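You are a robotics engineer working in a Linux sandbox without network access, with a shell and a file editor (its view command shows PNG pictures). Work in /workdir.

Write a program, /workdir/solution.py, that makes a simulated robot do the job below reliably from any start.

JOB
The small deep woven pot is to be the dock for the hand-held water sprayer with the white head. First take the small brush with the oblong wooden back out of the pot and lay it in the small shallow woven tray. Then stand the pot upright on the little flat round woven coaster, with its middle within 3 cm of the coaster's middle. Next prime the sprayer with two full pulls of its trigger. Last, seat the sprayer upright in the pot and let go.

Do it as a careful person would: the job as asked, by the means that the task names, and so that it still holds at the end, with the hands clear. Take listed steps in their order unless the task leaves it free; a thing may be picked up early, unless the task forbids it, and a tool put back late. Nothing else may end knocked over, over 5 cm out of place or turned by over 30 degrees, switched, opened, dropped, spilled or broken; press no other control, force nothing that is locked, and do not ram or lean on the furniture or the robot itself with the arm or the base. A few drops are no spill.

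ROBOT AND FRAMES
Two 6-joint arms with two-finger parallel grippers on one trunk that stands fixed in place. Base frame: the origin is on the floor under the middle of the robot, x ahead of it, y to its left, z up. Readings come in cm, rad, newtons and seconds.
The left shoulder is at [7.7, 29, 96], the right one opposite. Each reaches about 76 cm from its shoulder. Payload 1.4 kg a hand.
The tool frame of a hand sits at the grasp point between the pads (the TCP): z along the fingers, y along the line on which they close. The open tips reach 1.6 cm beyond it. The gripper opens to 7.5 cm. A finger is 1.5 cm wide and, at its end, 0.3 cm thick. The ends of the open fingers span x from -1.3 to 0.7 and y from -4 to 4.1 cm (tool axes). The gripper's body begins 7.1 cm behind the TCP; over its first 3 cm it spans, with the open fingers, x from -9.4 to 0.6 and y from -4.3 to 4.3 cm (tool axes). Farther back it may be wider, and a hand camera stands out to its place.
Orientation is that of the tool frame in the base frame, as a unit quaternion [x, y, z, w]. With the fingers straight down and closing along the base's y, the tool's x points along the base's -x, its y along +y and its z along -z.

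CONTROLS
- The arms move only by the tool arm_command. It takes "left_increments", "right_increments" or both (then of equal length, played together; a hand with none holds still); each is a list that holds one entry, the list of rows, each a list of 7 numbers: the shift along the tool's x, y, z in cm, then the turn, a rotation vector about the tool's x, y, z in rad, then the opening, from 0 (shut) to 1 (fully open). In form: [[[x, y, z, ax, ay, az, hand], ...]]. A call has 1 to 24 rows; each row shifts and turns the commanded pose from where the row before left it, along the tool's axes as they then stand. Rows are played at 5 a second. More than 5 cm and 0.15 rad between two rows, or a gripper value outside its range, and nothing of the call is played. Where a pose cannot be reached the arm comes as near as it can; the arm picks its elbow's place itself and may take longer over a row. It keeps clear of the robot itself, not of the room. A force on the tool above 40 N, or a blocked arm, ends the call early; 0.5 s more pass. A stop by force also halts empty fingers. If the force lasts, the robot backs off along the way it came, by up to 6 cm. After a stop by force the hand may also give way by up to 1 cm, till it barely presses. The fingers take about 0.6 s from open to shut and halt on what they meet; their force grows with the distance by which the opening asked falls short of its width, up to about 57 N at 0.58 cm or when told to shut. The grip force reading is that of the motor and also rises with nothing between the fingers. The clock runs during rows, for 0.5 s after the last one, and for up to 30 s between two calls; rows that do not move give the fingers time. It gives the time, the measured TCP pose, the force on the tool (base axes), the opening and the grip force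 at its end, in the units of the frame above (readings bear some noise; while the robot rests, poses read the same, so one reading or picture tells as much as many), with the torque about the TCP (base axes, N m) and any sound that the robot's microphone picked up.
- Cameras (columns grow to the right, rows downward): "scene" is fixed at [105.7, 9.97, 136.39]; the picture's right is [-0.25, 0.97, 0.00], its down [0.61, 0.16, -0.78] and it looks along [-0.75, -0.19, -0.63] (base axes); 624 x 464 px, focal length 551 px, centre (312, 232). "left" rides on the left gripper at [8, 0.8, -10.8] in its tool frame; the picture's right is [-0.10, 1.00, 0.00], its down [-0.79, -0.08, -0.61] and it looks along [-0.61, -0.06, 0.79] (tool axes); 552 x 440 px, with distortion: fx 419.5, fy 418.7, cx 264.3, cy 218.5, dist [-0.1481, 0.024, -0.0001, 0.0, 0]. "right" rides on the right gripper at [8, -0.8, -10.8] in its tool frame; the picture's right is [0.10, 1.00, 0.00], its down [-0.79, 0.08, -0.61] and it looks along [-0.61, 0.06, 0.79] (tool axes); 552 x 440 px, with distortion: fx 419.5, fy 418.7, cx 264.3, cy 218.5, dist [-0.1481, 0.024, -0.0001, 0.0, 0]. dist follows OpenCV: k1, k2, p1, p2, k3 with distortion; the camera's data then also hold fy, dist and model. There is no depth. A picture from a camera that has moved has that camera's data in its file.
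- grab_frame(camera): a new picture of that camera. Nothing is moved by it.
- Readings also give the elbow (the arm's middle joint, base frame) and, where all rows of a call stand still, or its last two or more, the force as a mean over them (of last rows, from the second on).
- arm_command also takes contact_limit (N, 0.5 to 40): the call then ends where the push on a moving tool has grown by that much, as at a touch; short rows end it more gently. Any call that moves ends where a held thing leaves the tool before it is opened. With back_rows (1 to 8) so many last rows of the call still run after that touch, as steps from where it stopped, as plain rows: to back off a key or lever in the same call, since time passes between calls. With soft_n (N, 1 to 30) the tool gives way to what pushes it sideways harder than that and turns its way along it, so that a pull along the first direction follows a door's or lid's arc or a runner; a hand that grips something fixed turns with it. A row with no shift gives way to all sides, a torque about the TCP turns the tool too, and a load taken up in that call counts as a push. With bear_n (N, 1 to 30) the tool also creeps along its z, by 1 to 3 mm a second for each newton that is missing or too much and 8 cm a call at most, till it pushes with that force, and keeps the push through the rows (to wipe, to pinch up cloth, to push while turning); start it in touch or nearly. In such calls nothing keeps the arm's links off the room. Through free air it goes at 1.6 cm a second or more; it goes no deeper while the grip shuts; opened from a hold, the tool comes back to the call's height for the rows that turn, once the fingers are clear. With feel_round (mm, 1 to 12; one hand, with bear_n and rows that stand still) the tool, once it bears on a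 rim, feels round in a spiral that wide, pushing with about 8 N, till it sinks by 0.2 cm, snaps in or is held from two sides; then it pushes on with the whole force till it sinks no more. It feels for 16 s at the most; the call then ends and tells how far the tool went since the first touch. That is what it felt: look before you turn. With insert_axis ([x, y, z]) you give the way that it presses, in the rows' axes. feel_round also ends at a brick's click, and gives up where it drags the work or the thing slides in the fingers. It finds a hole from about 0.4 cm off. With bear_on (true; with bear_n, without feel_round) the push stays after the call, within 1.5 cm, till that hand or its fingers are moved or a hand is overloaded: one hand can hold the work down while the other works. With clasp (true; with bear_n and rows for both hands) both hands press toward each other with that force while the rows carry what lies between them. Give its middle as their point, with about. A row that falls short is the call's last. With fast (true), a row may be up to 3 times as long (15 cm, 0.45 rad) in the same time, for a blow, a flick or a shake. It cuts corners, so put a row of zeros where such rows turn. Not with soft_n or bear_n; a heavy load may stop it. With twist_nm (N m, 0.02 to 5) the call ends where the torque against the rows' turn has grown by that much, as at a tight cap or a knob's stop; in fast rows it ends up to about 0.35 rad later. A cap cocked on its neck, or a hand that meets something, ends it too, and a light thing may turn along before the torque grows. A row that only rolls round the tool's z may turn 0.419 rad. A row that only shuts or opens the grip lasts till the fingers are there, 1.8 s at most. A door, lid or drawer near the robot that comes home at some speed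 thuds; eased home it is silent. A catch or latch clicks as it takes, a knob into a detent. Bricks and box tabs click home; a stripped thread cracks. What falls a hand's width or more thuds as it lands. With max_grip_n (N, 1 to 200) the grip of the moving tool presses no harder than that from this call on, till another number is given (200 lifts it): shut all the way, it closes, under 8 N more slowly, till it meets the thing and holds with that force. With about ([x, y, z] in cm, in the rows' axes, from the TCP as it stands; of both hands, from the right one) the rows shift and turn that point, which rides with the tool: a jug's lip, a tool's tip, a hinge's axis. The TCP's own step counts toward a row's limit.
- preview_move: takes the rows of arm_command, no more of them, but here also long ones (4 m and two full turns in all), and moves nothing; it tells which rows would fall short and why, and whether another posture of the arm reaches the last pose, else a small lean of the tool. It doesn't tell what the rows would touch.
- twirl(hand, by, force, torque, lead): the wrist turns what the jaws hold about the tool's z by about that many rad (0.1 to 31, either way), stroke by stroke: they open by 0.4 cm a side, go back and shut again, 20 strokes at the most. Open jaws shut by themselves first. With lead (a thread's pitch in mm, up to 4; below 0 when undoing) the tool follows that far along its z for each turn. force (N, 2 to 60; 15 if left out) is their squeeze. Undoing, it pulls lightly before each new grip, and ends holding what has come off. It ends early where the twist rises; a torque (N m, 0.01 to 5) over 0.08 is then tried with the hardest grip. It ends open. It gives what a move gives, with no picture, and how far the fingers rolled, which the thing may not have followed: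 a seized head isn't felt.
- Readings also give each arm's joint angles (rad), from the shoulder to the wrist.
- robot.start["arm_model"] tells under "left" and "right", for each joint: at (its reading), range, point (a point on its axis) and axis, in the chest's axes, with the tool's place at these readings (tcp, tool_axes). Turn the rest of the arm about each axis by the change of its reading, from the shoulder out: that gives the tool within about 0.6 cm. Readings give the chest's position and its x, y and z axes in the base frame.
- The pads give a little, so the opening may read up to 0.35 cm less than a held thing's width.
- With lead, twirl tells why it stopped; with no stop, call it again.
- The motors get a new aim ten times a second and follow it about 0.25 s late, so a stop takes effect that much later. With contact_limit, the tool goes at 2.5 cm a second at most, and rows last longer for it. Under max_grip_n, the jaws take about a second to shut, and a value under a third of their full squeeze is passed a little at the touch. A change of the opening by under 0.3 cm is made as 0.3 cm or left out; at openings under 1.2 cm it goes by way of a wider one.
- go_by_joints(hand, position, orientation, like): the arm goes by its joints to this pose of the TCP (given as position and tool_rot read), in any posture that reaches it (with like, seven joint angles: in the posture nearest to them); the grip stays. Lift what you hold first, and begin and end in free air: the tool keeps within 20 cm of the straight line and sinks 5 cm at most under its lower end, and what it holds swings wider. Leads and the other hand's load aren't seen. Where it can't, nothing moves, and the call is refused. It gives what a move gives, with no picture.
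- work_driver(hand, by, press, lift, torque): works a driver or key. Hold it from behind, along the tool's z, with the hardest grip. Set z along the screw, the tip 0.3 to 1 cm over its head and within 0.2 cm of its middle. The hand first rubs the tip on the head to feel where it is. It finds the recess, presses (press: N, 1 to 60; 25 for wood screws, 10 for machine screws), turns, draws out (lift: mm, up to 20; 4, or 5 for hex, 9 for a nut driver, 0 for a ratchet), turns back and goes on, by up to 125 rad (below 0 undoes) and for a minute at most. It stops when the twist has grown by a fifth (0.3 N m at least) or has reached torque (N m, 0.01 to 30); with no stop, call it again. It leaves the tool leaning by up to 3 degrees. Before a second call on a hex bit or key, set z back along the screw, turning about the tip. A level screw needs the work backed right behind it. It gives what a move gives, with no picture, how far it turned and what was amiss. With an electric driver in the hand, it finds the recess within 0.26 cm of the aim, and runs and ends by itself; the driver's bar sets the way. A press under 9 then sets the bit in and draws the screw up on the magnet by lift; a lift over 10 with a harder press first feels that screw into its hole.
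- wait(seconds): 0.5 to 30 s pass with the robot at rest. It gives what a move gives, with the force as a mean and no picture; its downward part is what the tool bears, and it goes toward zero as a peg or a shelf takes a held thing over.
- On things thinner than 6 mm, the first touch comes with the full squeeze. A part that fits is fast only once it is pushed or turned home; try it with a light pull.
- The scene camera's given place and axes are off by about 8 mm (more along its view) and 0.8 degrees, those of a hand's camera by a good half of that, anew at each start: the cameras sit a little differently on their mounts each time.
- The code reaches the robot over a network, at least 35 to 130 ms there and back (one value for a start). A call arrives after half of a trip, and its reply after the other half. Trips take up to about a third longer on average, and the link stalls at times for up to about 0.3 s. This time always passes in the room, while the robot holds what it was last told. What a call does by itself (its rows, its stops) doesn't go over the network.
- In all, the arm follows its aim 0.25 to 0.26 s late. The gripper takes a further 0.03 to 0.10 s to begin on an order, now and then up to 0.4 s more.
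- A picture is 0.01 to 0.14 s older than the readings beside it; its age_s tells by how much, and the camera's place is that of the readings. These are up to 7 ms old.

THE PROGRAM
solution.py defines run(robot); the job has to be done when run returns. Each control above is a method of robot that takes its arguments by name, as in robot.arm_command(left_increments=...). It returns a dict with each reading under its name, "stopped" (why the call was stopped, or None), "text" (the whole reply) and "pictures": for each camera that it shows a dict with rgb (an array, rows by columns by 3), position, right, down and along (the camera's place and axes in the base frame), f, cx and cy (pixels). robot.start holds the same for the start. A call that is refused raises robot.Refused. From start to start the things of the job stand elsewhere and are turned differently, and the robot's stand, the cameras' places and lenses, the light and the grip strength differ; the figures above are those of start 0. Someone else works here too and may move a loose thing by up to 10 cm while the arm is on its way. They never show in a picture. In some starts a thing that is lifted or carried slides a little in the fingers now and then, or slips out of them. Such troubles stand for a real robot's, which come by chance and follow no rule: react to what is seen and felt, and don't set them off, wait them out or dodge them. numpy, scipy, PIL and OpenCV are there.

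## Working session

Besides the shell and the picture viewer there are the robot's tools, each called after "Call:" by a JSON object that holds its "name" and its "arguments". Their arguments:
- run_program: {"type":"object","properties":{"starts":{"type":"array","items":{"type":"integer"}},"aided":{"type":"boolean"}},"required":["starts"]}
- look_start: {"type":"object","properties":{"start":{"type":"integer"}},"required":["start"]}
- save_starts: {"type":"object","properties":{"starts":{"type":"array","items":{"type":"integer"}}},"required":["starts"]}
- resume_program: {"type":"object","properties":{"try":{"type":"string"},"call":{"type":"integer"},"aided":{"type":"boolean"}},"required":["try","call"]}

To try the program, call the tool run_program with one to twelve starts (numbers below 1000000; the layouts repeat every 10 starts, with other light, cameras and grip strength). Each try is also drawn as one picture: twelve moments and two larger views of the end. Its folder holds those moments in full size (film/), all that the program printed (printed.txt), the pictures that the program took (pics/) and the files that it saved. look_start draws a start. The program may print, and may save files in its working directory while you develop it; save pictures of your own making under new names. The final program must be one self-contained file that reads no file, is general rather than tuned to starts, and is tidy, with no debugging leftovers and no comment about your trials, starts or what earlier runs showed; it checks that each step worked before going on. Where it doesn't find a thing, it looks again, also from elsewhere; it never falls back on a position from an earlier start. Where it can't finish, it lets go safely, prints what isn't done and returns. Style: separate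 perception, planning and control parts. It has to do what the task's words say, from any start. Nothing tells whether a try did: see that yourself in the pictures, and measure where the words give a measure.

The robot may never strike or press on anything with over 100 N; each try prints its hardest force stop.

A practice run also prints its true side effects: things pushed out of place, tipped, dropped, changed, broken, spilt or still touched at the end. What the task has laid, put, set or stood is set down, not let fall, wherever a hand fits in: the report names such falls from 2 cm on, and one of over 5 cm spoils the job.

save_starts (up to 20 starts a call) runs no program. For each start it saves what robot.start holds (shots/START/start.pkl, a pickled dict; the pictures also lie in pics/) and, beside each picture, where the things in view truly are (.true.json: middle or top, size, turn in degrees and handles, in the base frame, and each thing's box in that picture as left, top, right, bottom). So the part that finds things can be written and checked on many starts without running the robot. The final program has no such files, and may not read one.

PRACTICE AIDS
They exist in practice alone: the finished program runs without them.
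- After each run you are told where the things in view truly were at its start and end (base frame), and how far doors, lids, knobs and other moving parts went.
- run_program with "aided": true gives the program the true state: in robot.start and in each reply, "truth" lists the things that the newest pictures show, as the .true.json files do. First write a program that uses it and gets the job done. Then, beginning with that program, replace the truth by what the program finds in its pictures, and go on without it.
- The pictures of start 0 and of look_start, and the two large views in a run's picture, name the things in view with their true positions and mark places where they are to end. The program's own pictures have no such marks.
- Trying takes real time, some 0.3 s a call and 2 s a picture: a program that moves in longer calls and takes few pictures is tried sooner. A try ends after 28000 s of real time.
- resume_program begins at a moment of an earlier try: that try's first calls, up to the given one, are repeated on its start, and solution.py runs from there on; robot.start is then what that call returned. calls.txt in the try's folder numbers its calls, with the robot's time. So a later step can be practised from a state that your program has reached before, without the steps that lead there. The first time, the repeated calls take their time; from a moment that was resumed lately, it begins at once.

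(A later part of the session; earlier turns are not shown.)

```bash
cd /workdir; python3 -c "
import pickle,numpy as np,cv2,json
ims=[]
for s,c in [(0,'scene'),(9,'scene'),(6,'scene'),(2,'scene'),(0,'left'),(1,'left')]:
    d=pickle.load(open(f'shots/{s}/start.pkl','rb'))
    t=json.load(open(f'shots/{s}/pics/000_{c}.true.json'))['things']
    b=[x['box'] for x in t if 'spray' in x['name'] and 'box' in x]
    b=np.array(b); x0,y0=b[:,:2].min(0); x1,y1=b[:,2:].max(0)
    cx,cy=(x0+x1)//2,(y0+y1)//2
    im=cv2.getRectSubPix(d['pictures'][c]['rgb'],(150,200),(float(cx),float(cy)))
    ims.append(cv2.resize(im,None,fx=4,fy=4,interpolation=cv2.INTER_CUBIC))
cv2.imwrite('view/a.png',np.vstack([np.hstack(ims[:3]),np.hstack(ims[3:])])[:,:,::-1])
"
```

```text
(no output)
```

View /workdir/view/a.png

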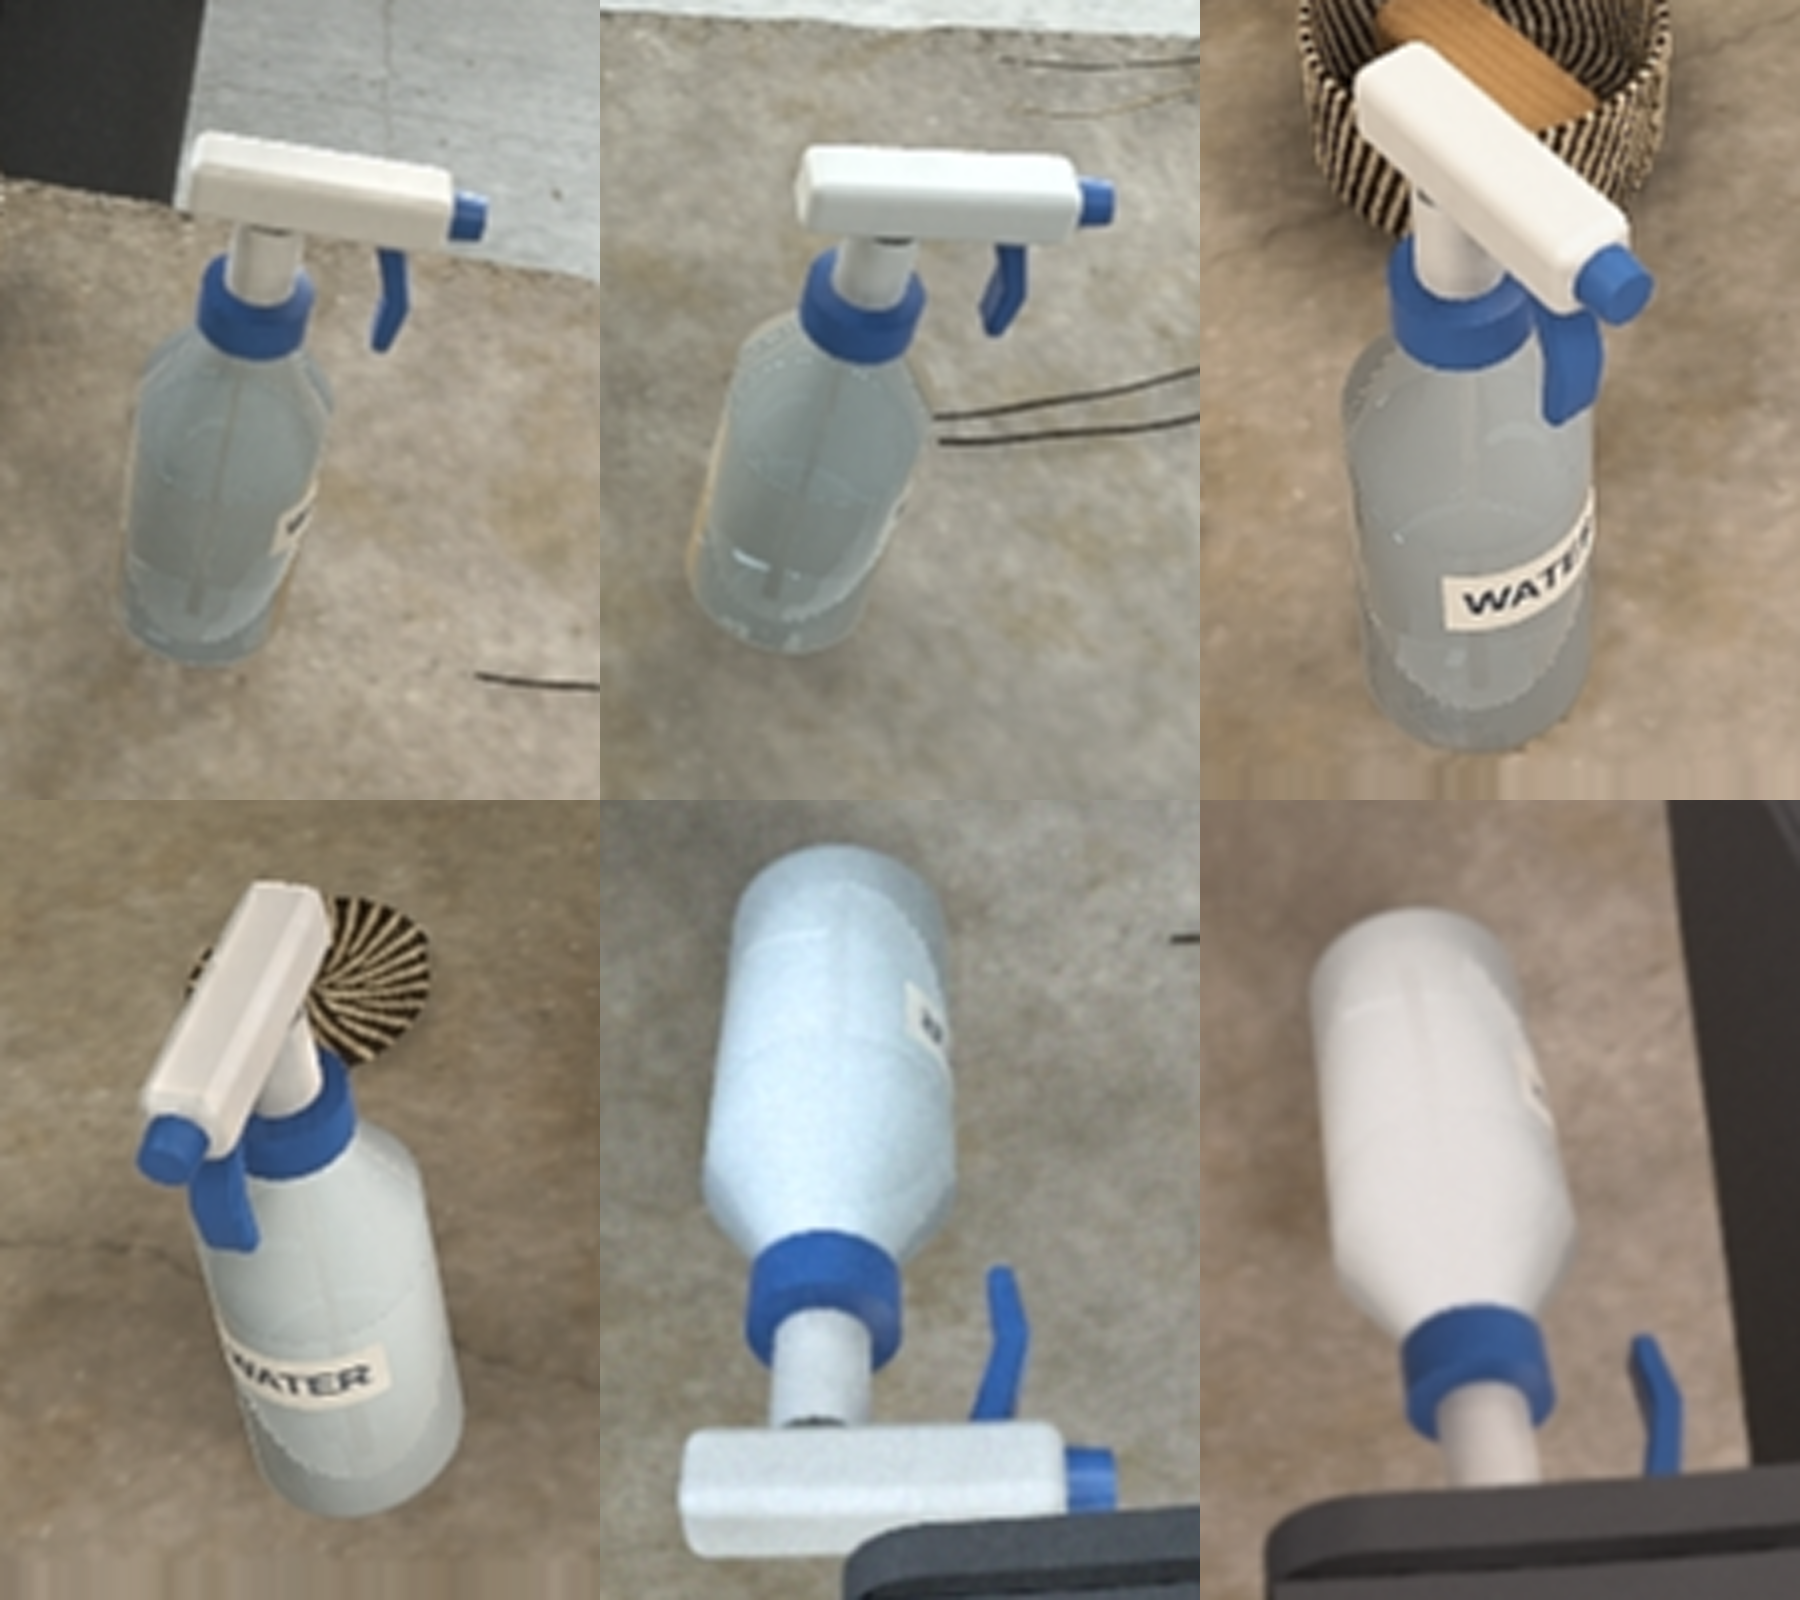

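```bash
mkdir -p /workdir/dev; cd /workdir/dev; cat > kin.py <<'E'
import numpy as np, pickle
from scipy.spatial.transform import Rotation as Rot
from scipy.optimize import least_squares
class Arm:
    def __init__(s,m,chest):
        s.idx=[i for i in range(7) if np.linalg.norm(m['axis'][i])>.5]
        s.at=np.array(m['at'])[s.idx]; s.rng=np.array(m['range'])[s.idx]
        s.pt=np.array(m['point'])[s.idx]+chest; s.ax=np.array(m['axis'])[s.idx]
        s.ax/=np.linalg.norm(s.ax,axis=1)[:,None]
        s.tcp=np.array(m['tcp'])+chest; s.R=np.array(m['tool_axes']).T
    def fk(s,q,all=False):
        R=np.eye(3);t=np.zeros(3);pts=[]
        for i in range(6):
            pts.append(R@s.pt[i]+t)
            r=Rot.from_rotvec(s.ax[i]*(q[i]-s.at[i])).as_matrix()
            t=t+R@(s.pt[i]-r@s.pt[i]);R=R@r
        if all: return pts
        return R@s.tcp+t,R@s.R
    def ik(s,p,R,q0=None):
        def f(q):
            a,b=s.fk(q)
            return np.r_[a-p,20*Rot.from_matrix(b@R.T).as_rotvec()]
        q0=np.clip(s.at if q0 is None else q0,s.rng[:,0]+1e-3,s.rng[:,1]-1e-3)
        r=least_squares(f,q0,bounds=(s.rng[:,0],s.rng[:,1]))
        return r.x,np.linalg.norm(r.fun)
def tool(az,tilt,roll=0):
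    D=np.diag([-1.,1,-1])
    return Rot.from_euler('z',az,degrees=True).as_matrix()@Rot.from_euler('y',-tilt,degrees=True).as_matrix()@D@Rot.from_euler('z',roll,degrees=True).as_matrix()
if __name__=='__main__':
    d=pickle.load(open('../shots/0/start.pkl','rb'))
    A={h:Arm(d['arm_model'][h],np.array(d['chest position'])) for h in('left','right')}
    a=A['right']
    np.set_printoptions(precision=2,suppress=True)
    print(tool(0,90))
    for z in (75,77,83,89):
      for tilt in (0,15,30,45,60,75,90):
        ok=[r for r in range(20,90) if a.ik(np.array([6+r,-30,z]),tool(0,tilt))[1]<.3]
        print(z,tilt,ok[:1],ok[-1:], a.ik(np.array([6+ok[-1]-3,-30,z]),tool(0,tilt))[0] if ok else '')
E
python3 kin.py
```

```text
[[-0.  0.  1.]
 [ 0.  1.  0.]
 [-1.  0. -0.]]
75 0 [20] [49] [-0.    1.17  0.94  1.03  1.57 -0.  ]
75 15 [20] [55] [-0.    1.14  0.98  0.76  1.57 -0.  ]
75 30 [20] [62] [-0.    1.21  0.9   0.51  1.57 -0.  ]
75 45 [24] [67] [-0.    1.23  0.98  0.15  1.57 -0.  ]
75 60 [32] [72] [-0.    1.35  0.92 -0.17  1.57 -0.  ]
75 75 [46] [74] [-0.    1.43  0.98 -0.58  1.57 -0.  ]
75 90 [58] [75] [-0.    1.6   0.9  -0.92  1.57  0.  ]
77 0 [20] [49] [-0.    1.13  0.92  1.08  1.57 -0.  ]
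77 15 [20] [55] [-0.    1.11  0.96  0.81  1.57 -0.  ]
77 30 [20] [62] [-0.    1.17  0.89  0.56  1.57 -0.  ]
77 45 [24] [67] [-0.    1.19  0.98  0.19  1.57 -0.  ]
77 60 [30] [72] [-0.    1.29  0.94 -0.14  1.57 -0.  ]
77 75 [44] [75] [-0.    1.42  0.92 -0.5   1.57 -0.  ]
77 90 [57] [75] [-0.    1.52  0.97 -0.92  1.57  0.  ]
83 0 [20] [48] [-0.    1.01  0.92  1.21  1.57 -0.  ]
83 15 [20] [54] [-0.    0.99  0.95  0.94  1.57 -0.  ]
83 30 [20] [61] [-0.    1.04  0.9   0.67  1.57 -0.  ]
83 45 [20] [67] [-0.    1.09  0.92  0.34  1.57 -0.  ]
83 60 [29] [72] [-0.    1.17  0.94 -0.02  1.57 -0.  ]
83 75 [37] [75] [-0.    1.26  0.99 -0.42  1.57 -0.  ]
83 90 [54] [77] [-0.    1.42  0.91 -0.76  1.57  0.  ]
89 0 [20] [46] [-0.    0.87  0.94  1.33  1.57 -0.  ]
89 15 [20] [53] [-0.    0.91  0.86  1.11  1.57 -0.  ]
89 30 [20] [59] [-0.    0.89  0.94  0.79  1.57 -0.  ]
89 45 [20] [66] [-0.    0.98  0.89  0.48  1.57 -0.  ]
89 60 [20] [71] [-0.    1.03  0.97  0.09  1.57 -0.  ]
89 75 [32] [75] [-0.    1.13  0.99 -0.29  1.57 -0.  ]
89 90 [47] [77] [-0.    1.26  0.99 -0.68  1.57  0.  ]
```

```bash
cd /workdir; cat > dev/explib.py <<'E'
import numpy as np, pickle
from scipy.spatial.transform import Rotation as Rot
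def tool(az,tilt,roll=0):
    D=np.diag([-1.,1,-1])
    return Rot.from_euler('z',az,degrees=True).as_matrix()@Rot.from_euler('y',-tilt,degrees=True).as_matrix()@D@Rot.from_euler('z',roll,degrees=True).as_matrix()
class X:
    def __init__(s,robot):
        s.r=robot; s.last=robot.start; s.log=[('start',robot.start)]
        s.cmd={h:s.pose(h) for h in('left','right')}; s.g={'left':1.,'right':1.}
    def pose(s,h):
        return np.array(s.last[h+'_position'],float),Rot.from_quat(s.last[h+'_tool_rot']).as_matrix()
    def note(s,tag,r,h=None):
        s.last={**s.last,**r}; s.log.append((tag,r))
        if h:
            p,R=s.pose(h); cp,cR=s.cmd[h]
            print(tag,'t',r['clock'],'p',p,'err',np.round(p-cp,2),np.round(np.degrees(Rot.from_matrix(R@cR.T).as_rotvec()),1),'F',r[h+'_ft_force'],'open',r[h+'_opening'],r[h+'_finger_force'],'stop',r['stopped'],list(r.get('pictures',{})))
    def go(s,h,p,R=None,g=None,step=3.,tag='go',hold=0,**kw):
        p0,R0=s.cmd[h]; p=np.array(p,float); R=R0 if R is None else R
        g=s.g[h] if g is None else g; s.g[h]=g
        rv=Rot.from_matrix(R0.T@R).as_rotvec()
        n=int(max(1,np.ceil(np.linalg.norm(p-p0)/step),np.ceil(np.linalg.norm(rv)/.12)))
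        rows=[];Rk=R0
        for k in range(n):
            rows.append([*(Rk.T@(p-p0)/n),*(rv/n),g]); Rk=Rk@Rot.from_rotvec(rv/n).as_matrix()
        rows+=[[0,0,0,0,0,0,g]]*hold
        rows=[[float(v) for v in r] for r in rows]
        for i in range(0,len(rows),24):
            r=s.r.arm_command(**{h+'_increments':[rows[i:i+24]]},**kw)
            if r['stopped']: break
        s.cmd[h]=(p,R); s.note(tag,r,h); return r
    def snap(s,c,tag='snap'):
        r=s.r.grab_frame(camera=c); s.log.append((tag,r)); return r
    def save(s): pickle.dump(s.log,open('log.pkl','wb'))
def thing(t,name):
    return [x for x in t if x['name']==name and 'centre' in x][0]
E
cat dev/explib.py > solution.py; cat >> solution.py <<'E'
def run(robot):
    x=X(robot)
    print([m for m in dir(robot) if not m.startswith('_')])
    t=robot.start['truth']; print(type(t), t if not isinstance(t,dict) else t.keys())
    sp=np.array([52.2,12,72.])
    r=x.go('left',x.cmd['left'][0],tag='zero'); print(r['text']); print(r.keys())
    x.go('left',x.cmd['left'][0],tag='zero')
    x.go('left',[45,25,104],tool(0,45),tag='a')
    x.go('left',[45,25,104],tool(0,45),tag='zero')
    x.go('left',sp+[-12,1.8,24],tool(0,60),tag='b')
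    r=x.snap('left'); print(r['text']); print(r.keys())
    x.go('left',sp+[-10,1.8,19],tool(0,75),tag='c');x.snap('left')
    x.go('left',sp+[-5,1.8,17],tool(0,85),tag='d');x.snap('left');x.snap('scene')
    x.go('left',sp+[-10,1.8,19],tool(0,75),tag='c');x.snap('left')
    x.go('left',sp+[-10,15,35],tool(0,75),tag='c')
    x.go('left',[72,22,110],tool(0,90),tag='show');x.snap('scene');x.snap('left')
    x.go('left',[62,2,112],tool(-70,90),tag='show');x.snap('scene');x.snap('left')
    x.go('left',[62,2,112],tool(-70,90),g=0,hold=4,tag='show');x.snap('scene');x.snap('left')
    x.go('left',[62,2,112],tool(-70,90,-60),g=1,tag='show');x.snap('scene');x.snap('left')
    x.go('left',[62,2,112],tool(-70,90,60),g=1,tag='show');x.snap('scene');x.snap('left')
    x.save()
E
```

```text
(no output)
```

Call:
{"name": "run_program", "arguments": {"starts": [0], "aided": true}}

```text
start 0: the program ran to its end; ended at 28 s after 29 calls; force stops 0; side effects: none; picture: runs/002_start0/film.png
truly, at the start (base frame, cm): small bristle brush middle [39.2, -4.0, 74.1], turned -90.0 degrees; small woven tray middle [37.7, -23.3, 73.1], turned -164.0 degrees; woven pot middle [39.2, -4.0, 75.0], turned -90.0 degrees; woven coaster middle [63.7, -3.6, 72.2], turned 13.0 degrees; trigger of the sprayer middle [52.2, 15.9, 89.1], turned to -0.0 degrees (shut 0.0, open 20.0); water sprayer middle [52.2, 12.0, 79.8], turned -90.0 degrees; woven pot top [39.2, -4.0, 72.3], turned -90.0 degrees; spray head of the water sprayer middle [52.2, 13.7, 83.1], turned -90.0 degrees
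truly, at the end (base frame, cm): small bristle brush middle [39.2, -4.0, 74.1], turned -90.0 degrees; small woven tray middle [37.7, -23.3, 73.1], turned -164.0 degrees; woven pot middle [39.2, -4.0, 75.0], turned -90.0 degrees; woven coaster middle [63.7, -3.6, 72.2], turned 13.0 degrees; trigger of the sprayer middle [52.2, 15.9, 89.1], turned to -0.0 degrees (shut 0.0, open 20.0); water sprayer middle [52.2, 12.0, 79.8], turned -90.0 degrees; woven pot top [39.2, -4.0, 72.3], turned -90.0 degrees; spray head of the water sprayer middle [52.2, 13.7, 83.1], turned -90.0 degrees
truly, parts that move: trigger of the sprayer turns from 0 (shut) to 20 (open) degrees: -0 at the start, -0 to -0 on the way, -0 at the end
, 0.002]
right_ft_force: [-0.3, 0.5, 0.1]
right_mean force: [-0.49, 0.07, -0.3]
right_torque: [0.02, 0.0, 0.0]
right_opening: 7.5
right_finger_force: 0.0
right_joint angles: [0.712, 0.187, 0.0, 1.459, 1.492, 1.574, 0.709]
right_elbow: [11.21, -25.5, 121.9]
left joints allow a turn about the tool's z of: [2.618, -1.571]
chest position: [0.01, 0.01, 96.01]
chest axes: [[1.0, 0.0, 0.0], [0.0, 1.0, 0.0], [0.0, 0.0, 1.0]]
dict_keys(['stopped', 'text', 'clock', 'left_position', 'left_tool_rot', 'left_ft_force', 'left_mean force', 'left_torque', 'left_opening', 'left_finger_force', 'left_joint angles', 'left_elbow', 'right_position', 'right_tool_rot', 'right_ft_force', 'right_mean force', 'right_torque', 'right_opening', 'right_finger_force', 'right_joint angles', 'right_elbow', "left joints allow a turn about the tool's z of", 'chest position', 'chest axes', 'truth', 'pictures'])
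zero t 1.6 p [ 30.27  13.81 102.1 ] err [0. 0. 0.] [0. 0. 0.] F [1.0, 0.4, -0.5] open 7.5 0.1 stop None []
a t 3.7 p [ 45.01  24.73 103.92] err [ 0.01 -0.27 -0.08] [-0.   0.7  0.4] F [1.7, -1.5, 1.3] open 7.5 0.1 stop None []
zero t 4.5 p [ 45.01  24.74 103.93] err [ 0.01 -0.26 -0.07] [-0.   0.7  0.4] F [3.2, -1.5, 2.1] open 7.5 0.0 stop None []
b t 6.1 p [40.28 13.76 96.43] err [ 0.08 -0.04  0.43] [-0.  -0.3 -0.4] F [0.6, 1.0, 2.5] open 7.5 0.1 stop None []
taken
dict_keys(['stopped', 'text', 'taken', 'truth', 'pictures'])
c t 7.5 p [42.39 13.61 91.46] err [ 0.19 -0.19  0.46] [-1.  -0.3 -0.2] F [0.9, 0.4, 4.5] open 7.5 0.1 stop None []
d t 8.7 p [47.06 13.79 89.06] err [-0.14 -0.01  0.06] [-0.4  0.2  0.3] F [-4.7, 1.1, 3.2] open 7.5 0.0 stop None []
c t 9.9 p [42.35 13.52 91.05] err [ 0.15 -0.28  0.05] [ 0.1 -0.2 -0.2] F [3.8, -2.2, -2.7] open 7.5 0.0 stop None []
c t 12.1 p [ 42.07  26.94 106.45] err [-0.13 -0.06 -0.55] [0.  0.3 0.2] F [-1.2, -0.6, -3.5] open 7.5 0.0 stop None []
show t 14.9 p [ 71.79  22.22 110.49] err [-0.21  0.22  0.49] [-0.6 -0.5 -0.2] F [-10.3, 1.1, -3.2] open 7.5 0.1 stop None []
show t 18.0 p [ 62.1    2.38 112.46] err [0.1  0.38 0.46] [-0.2 -0.2  0.6] F [-12.8, 2.2, -3.3] open 7.5 0.1 stop None []
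show t 20.3 p [ 62.     2.19 112.43] err [0.   0.19 0.43] [-0.1 -0.   0.3] F [-2.2, 1.5, -0.6] open 0.0 42.3 stop None []
show t 23.0 p [ 61.87   1.94 112.42] err [-0.13 -0.06  0.42] [ 0.2 -0.6  0.2] F [-9.6, 1.1, -2.9] open 7.5 0.0 stop None []
show t 27.5 p [ 62.25   2.04 111.25] err [ 0.25  0.04 -0.75] [-0.1  1.3 -0.1] F [6.1, -1.3, 2.4] open 7.5 0.0 stop None []
```

```bash
cd /workdir; ls runs/002_start0 runs/002_start0/*/; head -30 runs/002_start0/printed.txt | cut -c1-600; cat runs/002_start0/calls.txt | cut -c1-150 | head -8; cat > dev/mont.py <<'E'
import cv2,numpy as np
def mont(ims,path,cols=3,scale=1):
    H=max(i.shape[0] for i in ims);W=max(i.shape[1] for i in ims)
    ims=[np.pad(i if i.ndim==3 else np.dstack([i]*3),((0,H-i.shape[0]),(0,W-i.shape[1]),(0,0))) for i in ims]
    while len(ims)%cols: ims.append(np.zeros_like(ims[0]))
    m=np.vstack([np.hstack(ims[i:i+cols]) for i in range(0,len(ims),cols)])
    if scale!=1: m=cv2.resize(m,None,fx=scale,fy=scale,interpolation=cv2.INTER_AREA if scale<1 else cv2.INTER_CUBIC)
    cv2.imwrite(path,np.ascontiguousarray(m[:,:,::-1]))
E
cd dev; python3 -c "
import pickle;from mont import *
L=pickle.load(open('../runs/002_start0/log.pkl','rb'))
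P=[(c,p['rgb']) for t,r in L[1:] for c,p in r.get('pictures',{}).items()]
mont([p for c,p in P if c=='left'][:6],'../view/a.png')
mont([p for c,p in P if c=='scene'],'../view/b.png')
"
```

```text
runs/002_start0:
calls.txt
film
film.png
log.pkl
pics
printed.txt
solution.py

runs/002_start0/film/:
00_0s.png
01_6s.png
02_9s.png
03_9s.png
04_15s.png
05_15s.png
06_18s.png
07_20s.png
08_23s.png
09_23s.png
10_28s.png
11_28s.png

runs/002_start0/pics/:
000_left.json
000_left.png
000_right.json
000_right.png
000_scene.json
000_scene.png
007_left.json
007_left.png
009_left.json
009_left.png
011_left.json
011_left.png
012_scene.json
012_scene.png
014_left.json
014_left.png
018_scene.json
018_scene.png
019_left.json
019_left.png
021_scene.json
021_scene.png
022_left.json
022_left.png
024_scene.json
024_scene.png
025_left.json
025_left.png
027_scene.json
027_scene.png
028_left.json
028_left.png
030_scene.json
030_scene.png
031_left.json
031_left.png
['Refused', 'start']
<class 'list'> [{'name': 'small bristle brush', 'centre': [39.2, -4.0, 74.1], 'size': [9.5, 3.6, 3.4], 'yaw': -90.0, 'tilt': 0, 'foot_top_z': [72.4, 75.8]}, {'name': 'small woven tray', 'centre': [37.7, -23.3, 73.1], 'size': [16.6, 16.3, 2.2], 'yaw': -164.0, 'tilt': 0, 'foot_top_z': [72.0, 74.2]}, {'name': 'woven pot', 'centre': [39.2, -4.0, 75.0], 'size': [12.3, 12.1, 5.9], 'yaw': -90.0, 'tilt': 0, 'foot_top_z': [72.0, 77.9]}, {'name': 'woven coaster', 'centre': [63.7, -3.6, 72.2], 'size': [9.2, 9.2, 0.4], 'yaw': 13.0, 'tilt': 0, 'foot_top_z': [72.0, 72.4]}, {'name': 'trigger of the sprayer',
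zero t 0.8 p [ 30.27  13.81 102.1 ] err [0. 0. 0.] [0. 0. 0.] F [0.1, 0.3, 0.1] open 7.5 0.0 stop None []
clock: 0.8
left_position: [30.27, 13.81, 102.1]
left_tool_rot: [0.002, 1.0, -0.004, -0.001]
left_ft_force: [0.1, 0.3, 0.1]
left_mean force: [0.0, 0.03, -0.15]
left_torque: [0.01, -0.01, -0.01]
left_opening: 7.5
left_finger_force: 0.0
left_joint angles: [0.511, 0.23, 0.0, 1.405, 1.503, 1.562, 0.508]
left_elbow: [13.0, 26.1, 121.7]
right_position: [25.72, -9.25, 102.03]
right_tool_rot: [-0.002, 1.0, -0.001, 0.002]
right_ft_force: [-0.3, 0.5, 0.1]
right_mean force: [-0.49, 0.07, -0.3]
right_torque: [0.02, 0.0, 0.0]
right_opening: 7.5
right_finger_force: 0.0
right_joint angles: [0.712, 0.187, 0.0, 1.459, 1.492, 1.574, 0.709]
right_elbow: [11.21, -25.5, 121.9]
left joints allow a turn about the tool's z of: [2.618, -1.571]
chest position: [0.01, 0.01, 96.01]
chest axes: [[1.0, 0.0, 0.0], [0.0, 1.0, 0.0], [0.0, 0.0, 1.0]]
dict_keys(['stopped', 'text', 'clock', 'left_position', 'left_tool_rot', 'left_ft_force', 'left_mean force', 'left_torque', 'left_opening', 'left_finger_force', 'left_joint angles', 'left_elbow', 'right_position', 'right_tool_rot', 'right_ft_force', 'right_mean force', 'right_torque', 'right_opening', 'right_finger_force', 'right_joint angles', 'right_elbow', "left joints allow a turn about the tool's z of", 'chest position', 'chest axes', 'truth', 'pictures'])
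zero t 1.6 p [ 30.27  13.81 102.1 ] err [0. 0. 0.] [0. 0. 0.] F [1.0, 0.4, -0.5] open 7.5 0.1 stop None []
a t 3.7 p [ 45.01  24.73 103.92] err [ 0.01 -0.27 -0.08] [-0.   0.7  0.4] F [1.7, -1.5, 1.3] open 7.5 0.1 stop None []
zero t 4.5 p [ 45.01  24.74 103.93] err [ 0.01 -0.26 -0.07] [-0.   0.7  0.4] F [3.2, -1.5, 2.1] open 7.5 0.0 stop None []
b t 6.1 p [40.28 13.76 96.43] err [ 0.08 -0.04  0.43] [-0.  -0.3 -0.4] F [0.6, 1.0, 2.5] open 7.5 0.1 stop None []
1 0.8 s arm_command
2 1.6 s arm_command
3 3.7 s arm_command
4 4.5 s arm_command
5 6.1 s arm_command
6 6.2 s grab_frame
7 7.5 s arm_command
8 7.6 s grab_frame
```

View /workdir/view/a.png

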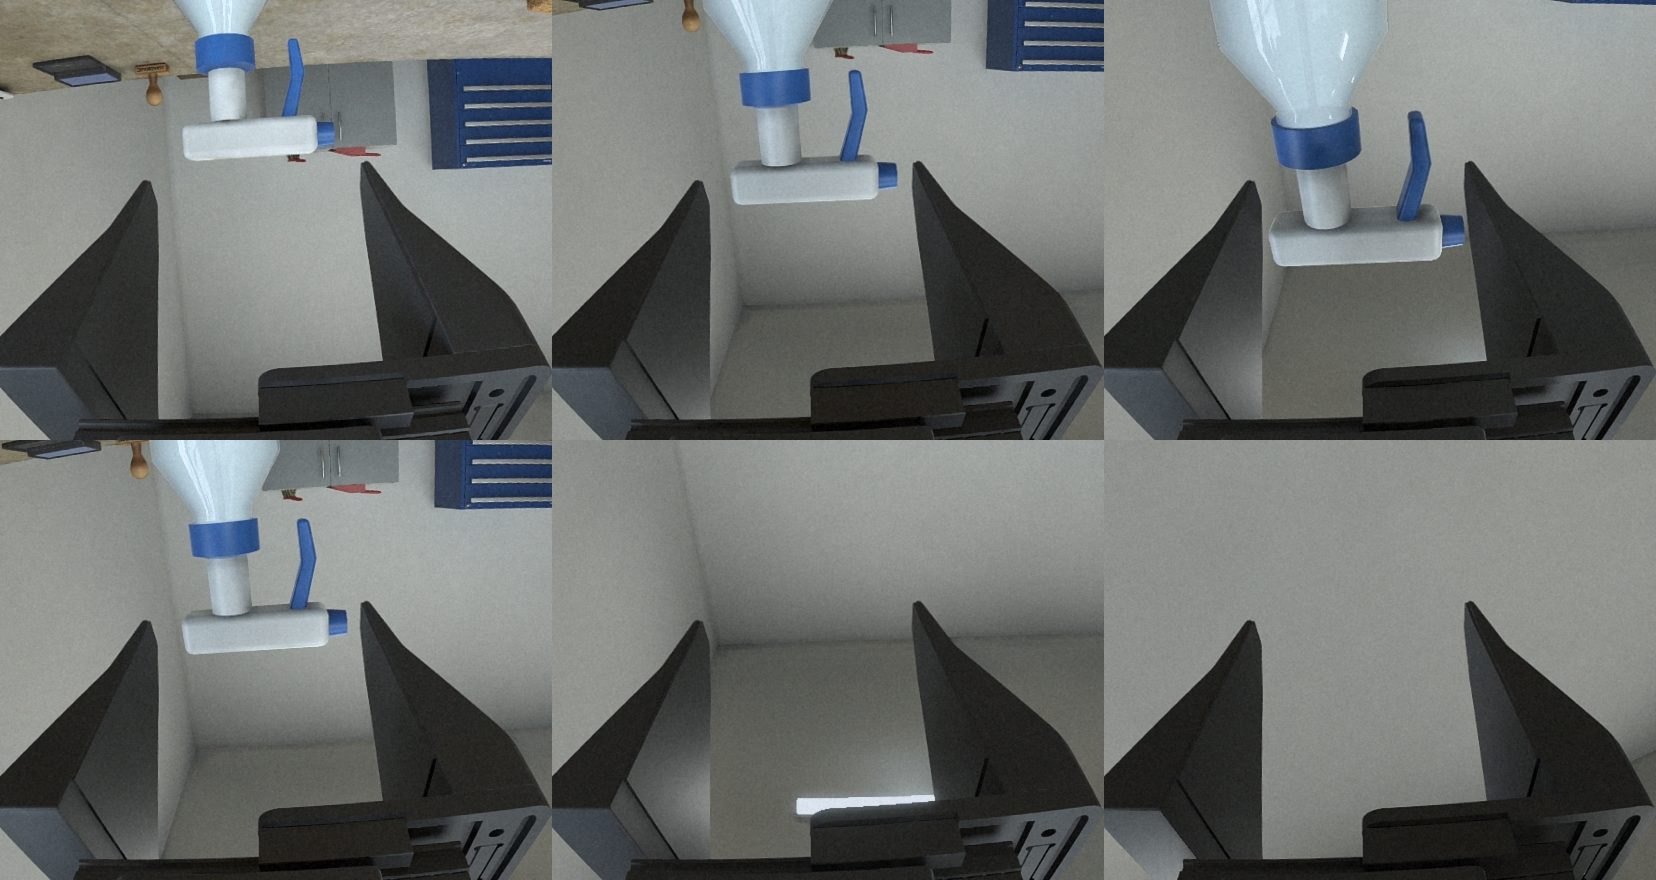

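View /workdir/view/b.png

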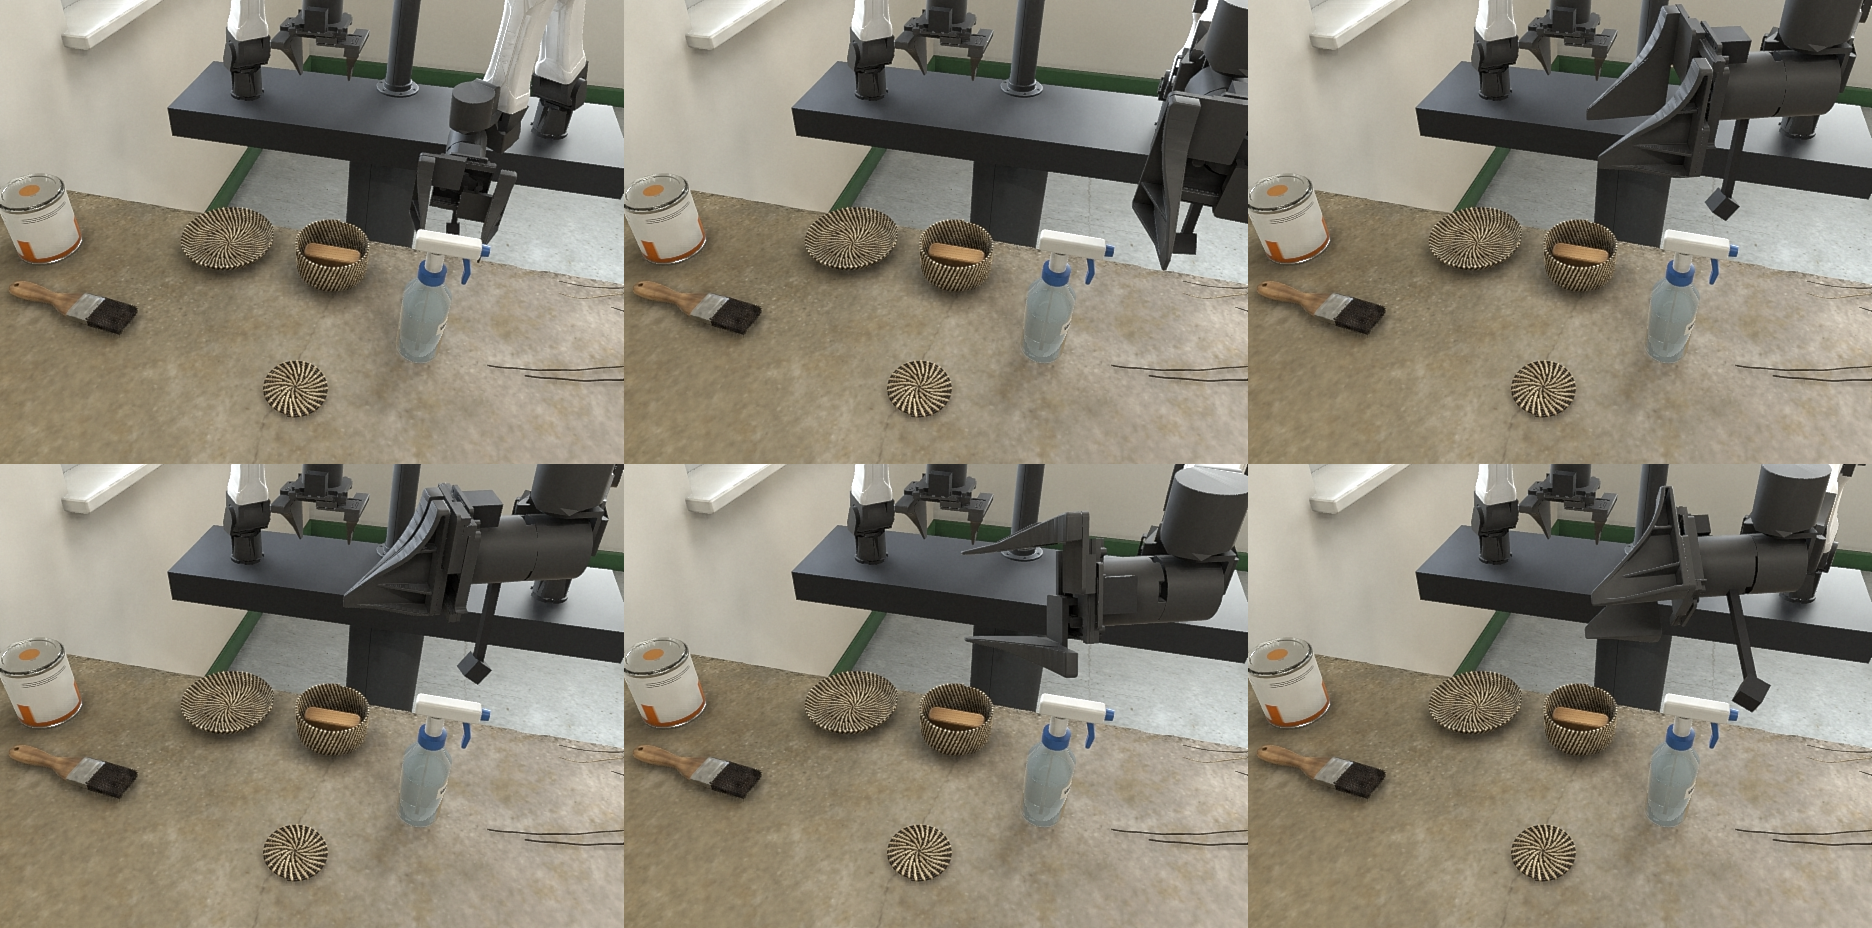

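```bash
cd /workdir/dev; cat > rect.py <<'E'
import pickle,numpy as np,cv2
from mont import *
from scipy.spatial.transform import Rotation as Rot
def proj(p,P):
    R=np.array([p['right'],p['down'],p['along']]); c=(P-p['position'])@R.T
    x=c[...,0]/c[...,2];y=c[...,1]/c[...,2]
    if 'dist' in p:
        r2=x*x+y*y;k=1+p['dist'][0]*r2+p['dist'][1]*r2*r2;x=x*k;y=y*k
    return np.stack([x*p['f']+p['cx'],y*p.get('fy',p['f'])+p['cy']],-1)
def plane(p,o,u,v,ur,vr,s=50):
    U,V=np.meshgrid(np.arange(ur[0],ur[1],1/s),np.arange(vr[1],vr[0],-1/s))
    P=np.array(o)+U[...,None]*np.array(u)+V[...,None]*np.array(v)
    m=proj(p,P).astype(np.float32)
    im=cv2.remap(p['rgb'],m[...,0],m[...,1],cv2.INTER_CUBIC)
    ov=im.copy()
    for a in range(ur[0],ur[1]):
        x=int((a-ur[0])*s);cv2.line(ov,(x,0),(x,9999),(255,255,0),1);cv2.putText(im,str(a),(x+2,12),0,.4,(255,0,0));cv2.putText(ov,str(a),(x+2,12),0,.4,(255,0,0))
    for a in range(vr[0],vr[1]):
        y=int((vr[1]-a)*s);cv2.line(ov,(0,y),(9999,y),(255,255,0),1);cv2.putText(im,str(a),(2,y-2),0,.4,(255,0,0));cv2.putText(ov,str(a),(2,y-2),0,.4,(255,0,0))
    return cv2.addWeighted(im,.7,ov,.3,0)
if __name__=='__main__':
    L=pickle.load(open('../runs/002_start0/log.pkl','rb'))
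    P=[(c,p) for t,r in L[1:] for c,p in r.get('pictures',{}).items()]
    H=[p for c,p in P if c=='left'];S=[p for c,p in P if c=='scene']
    ims=[plane(p,[52.2,12,72],[0,1,0],[0,0,1],(-4,8),(10,24)) for p in H[:3]]
    Rs=[(np.array(r['left_position']),Rot.from_quat(r['left_tool_rot']).as_matrix()) for t,r in L if t=='show']
    p,R=Rs[2]; ims.append(plane(S[3],p,R[:,2],-R[:,0],(-16,4),(-11,12),30))
    p,R=Rs[3]; ims.append(plane(S[4],p,R[:,2],R[:,1],(-16,4),(-11,12),30))
    p,R=Rs[2]; ims.append(plane(S[3],p,R[:,2],-R[:,0],(-32,-12),(-8,15),30))
    mont(ims,'../view/a.png')
E
python3 rect.py
```

```text
(no output)
```

View /workdir/view/a.png

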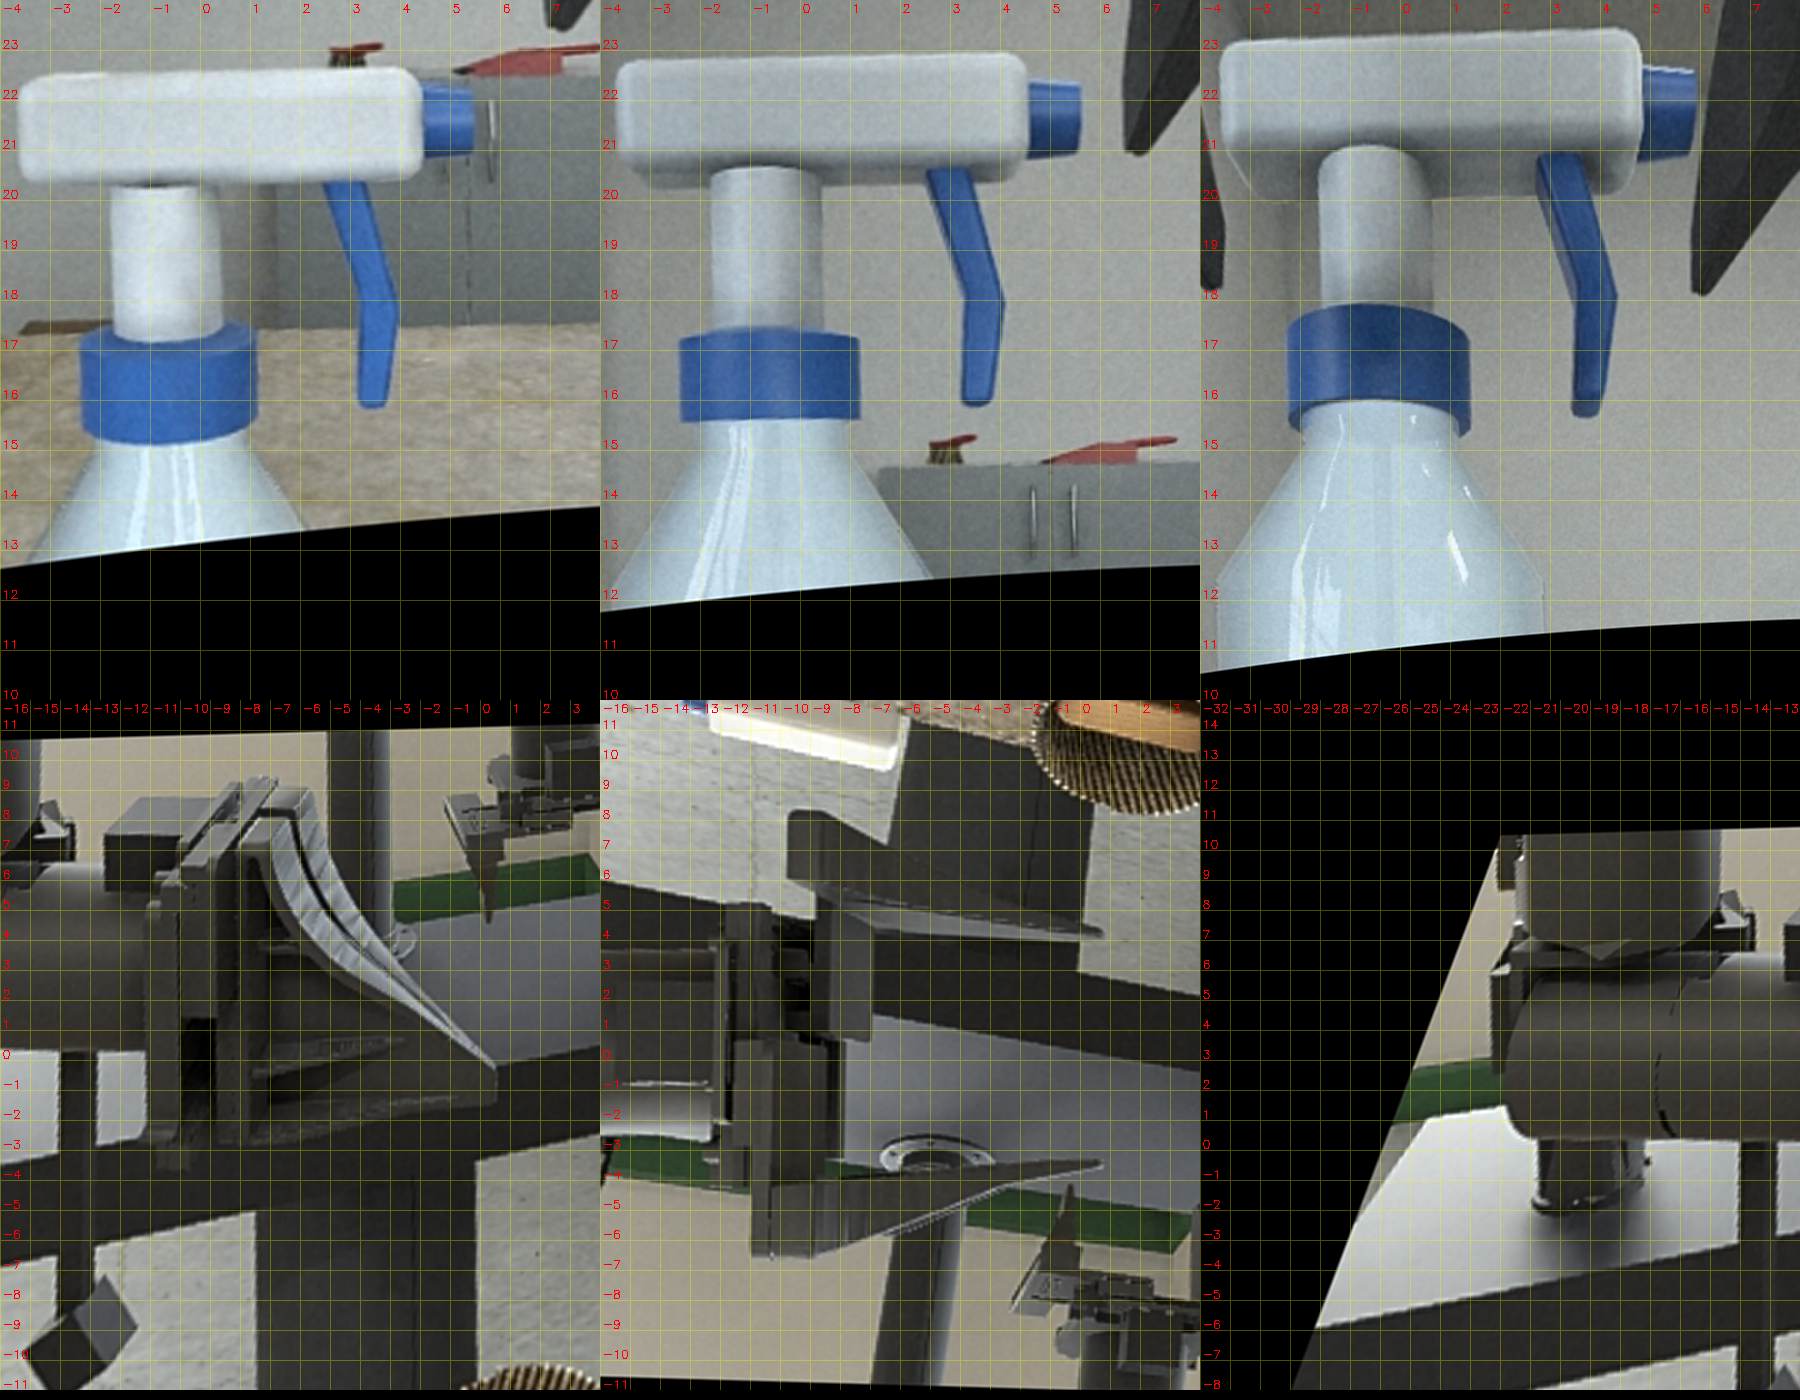

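```bash
cd /workdir; cat > dev/arm.py <<'E'
class Arm:
    """Closed-form kinematics of one arm, derived from the robot's own arm model."""
    def __init__(self, model, chest):
        used = [i for i, a in enumerate(model["axis"]) if np.linalg.norm(a) > 0.5]
        self.used = used
        at = np.array(model["at"])[used]
        self.limits = np.array(model["range"])[used]
        pt = np.array(model["point"])[used] + chest
        ax = np.array(model["axis"])[used]
        self.base = pt[0]
        out = np.cross(ax[1], [0,0,1.])
        out /= np.linalg.norm(out)
        self.sign = np.sign(ax[0][2])
        planar = lambda p: complex(p[2], (p - self.base) @ out)
        wrist = pt[5] + ax[5] * ((pt[4] - pt[5]) @ ax[5])
        s, e, f, w = (planar(p) for p in (pt[1], pt[2], pt[3], wrist))
        self.shoulder = s
        self.links = np.abs([e - s, f - e, w - f])
        R = np.array(model["tool_axes"]).T
        self.wrist = R.T @ (wrist - np.array(model["tcp"]) - chest)
        self.zero = np.zeros(6); self.signs=np.ones(6)
        print(self.base,s,self.links,self.wrist, at, np.angle([e-s,f-e,w-f]), np.arctan2(out[1],out[0]), ax[4]@out, ax[5]@R[:,2], R[:,2]@ax[1])
E
cd dev; python3 -c "
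import numpy as np,pickle
exec(open('arm.py').read())
for s in (0,5):
  d=pickle.load(open(f'../shots/{s}/start.pkl','rb'))
  for h in('left','right'): Arm(d['arm_model'][h],np.array(d['chest position']))
"
```

```text
[ 6.01 30.01 91.92] (96.01+1.9969937527231456j) [26.40473807 25.23036656  7.40206516] [-4.39417409e+00 -6.66611327e-03 -1.66247440e+01] [0.51103 0.22986 1.40551 1.50308 1.56259 0.50702] [0.22990132 1.39550701 3.13925892] -0.5109350386930356 1.0000141448999609 -1.00007738 -0.00822471
[  6.01 -29.99  91.92] (96.01+1.999045953943542j) [26.39863027 25.21829041  7.39793441] [-4.39858456e+00 -9.61018015e-03 -1.66260644e+01] [0.71262 0.18658 1.45997 1.49313 1.57411 0.70948] [0.18667512 1.40628526 3.13948637] 0.7126397010613118 -0.9999489986994338 1.00001513 -0.00332698
[ 6.01 30.   91.92] (96.01+2.001249284909048j) [26.40434812 25.22144695  7.39747795] [-4.40058562e+00 -2.07460876e-03 -1.66294811e+01] [0.22619 0.16633 1.48597 1.48737 1.56608 0.22742] [0.16631683 1.41233175 3.13927005] -0.22622919275699685 0.9999803698073279 -1.00002665 -0.00479051
[  6.01 -30.    91.92] (96.01+2.000024989844117j) [26.40385573 25.2191401   7.40237524] [-4.39339845e+00  3.86658201e-03 -1.66332628e+01] [-0.00489  0.46827  1.62926  1.03847  1.56172 -0.00576] [0.46839522 1.85742679 3.13615507] -0.004899960784231607 -1.0000120049279408 0.99991237 0.00902744
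```

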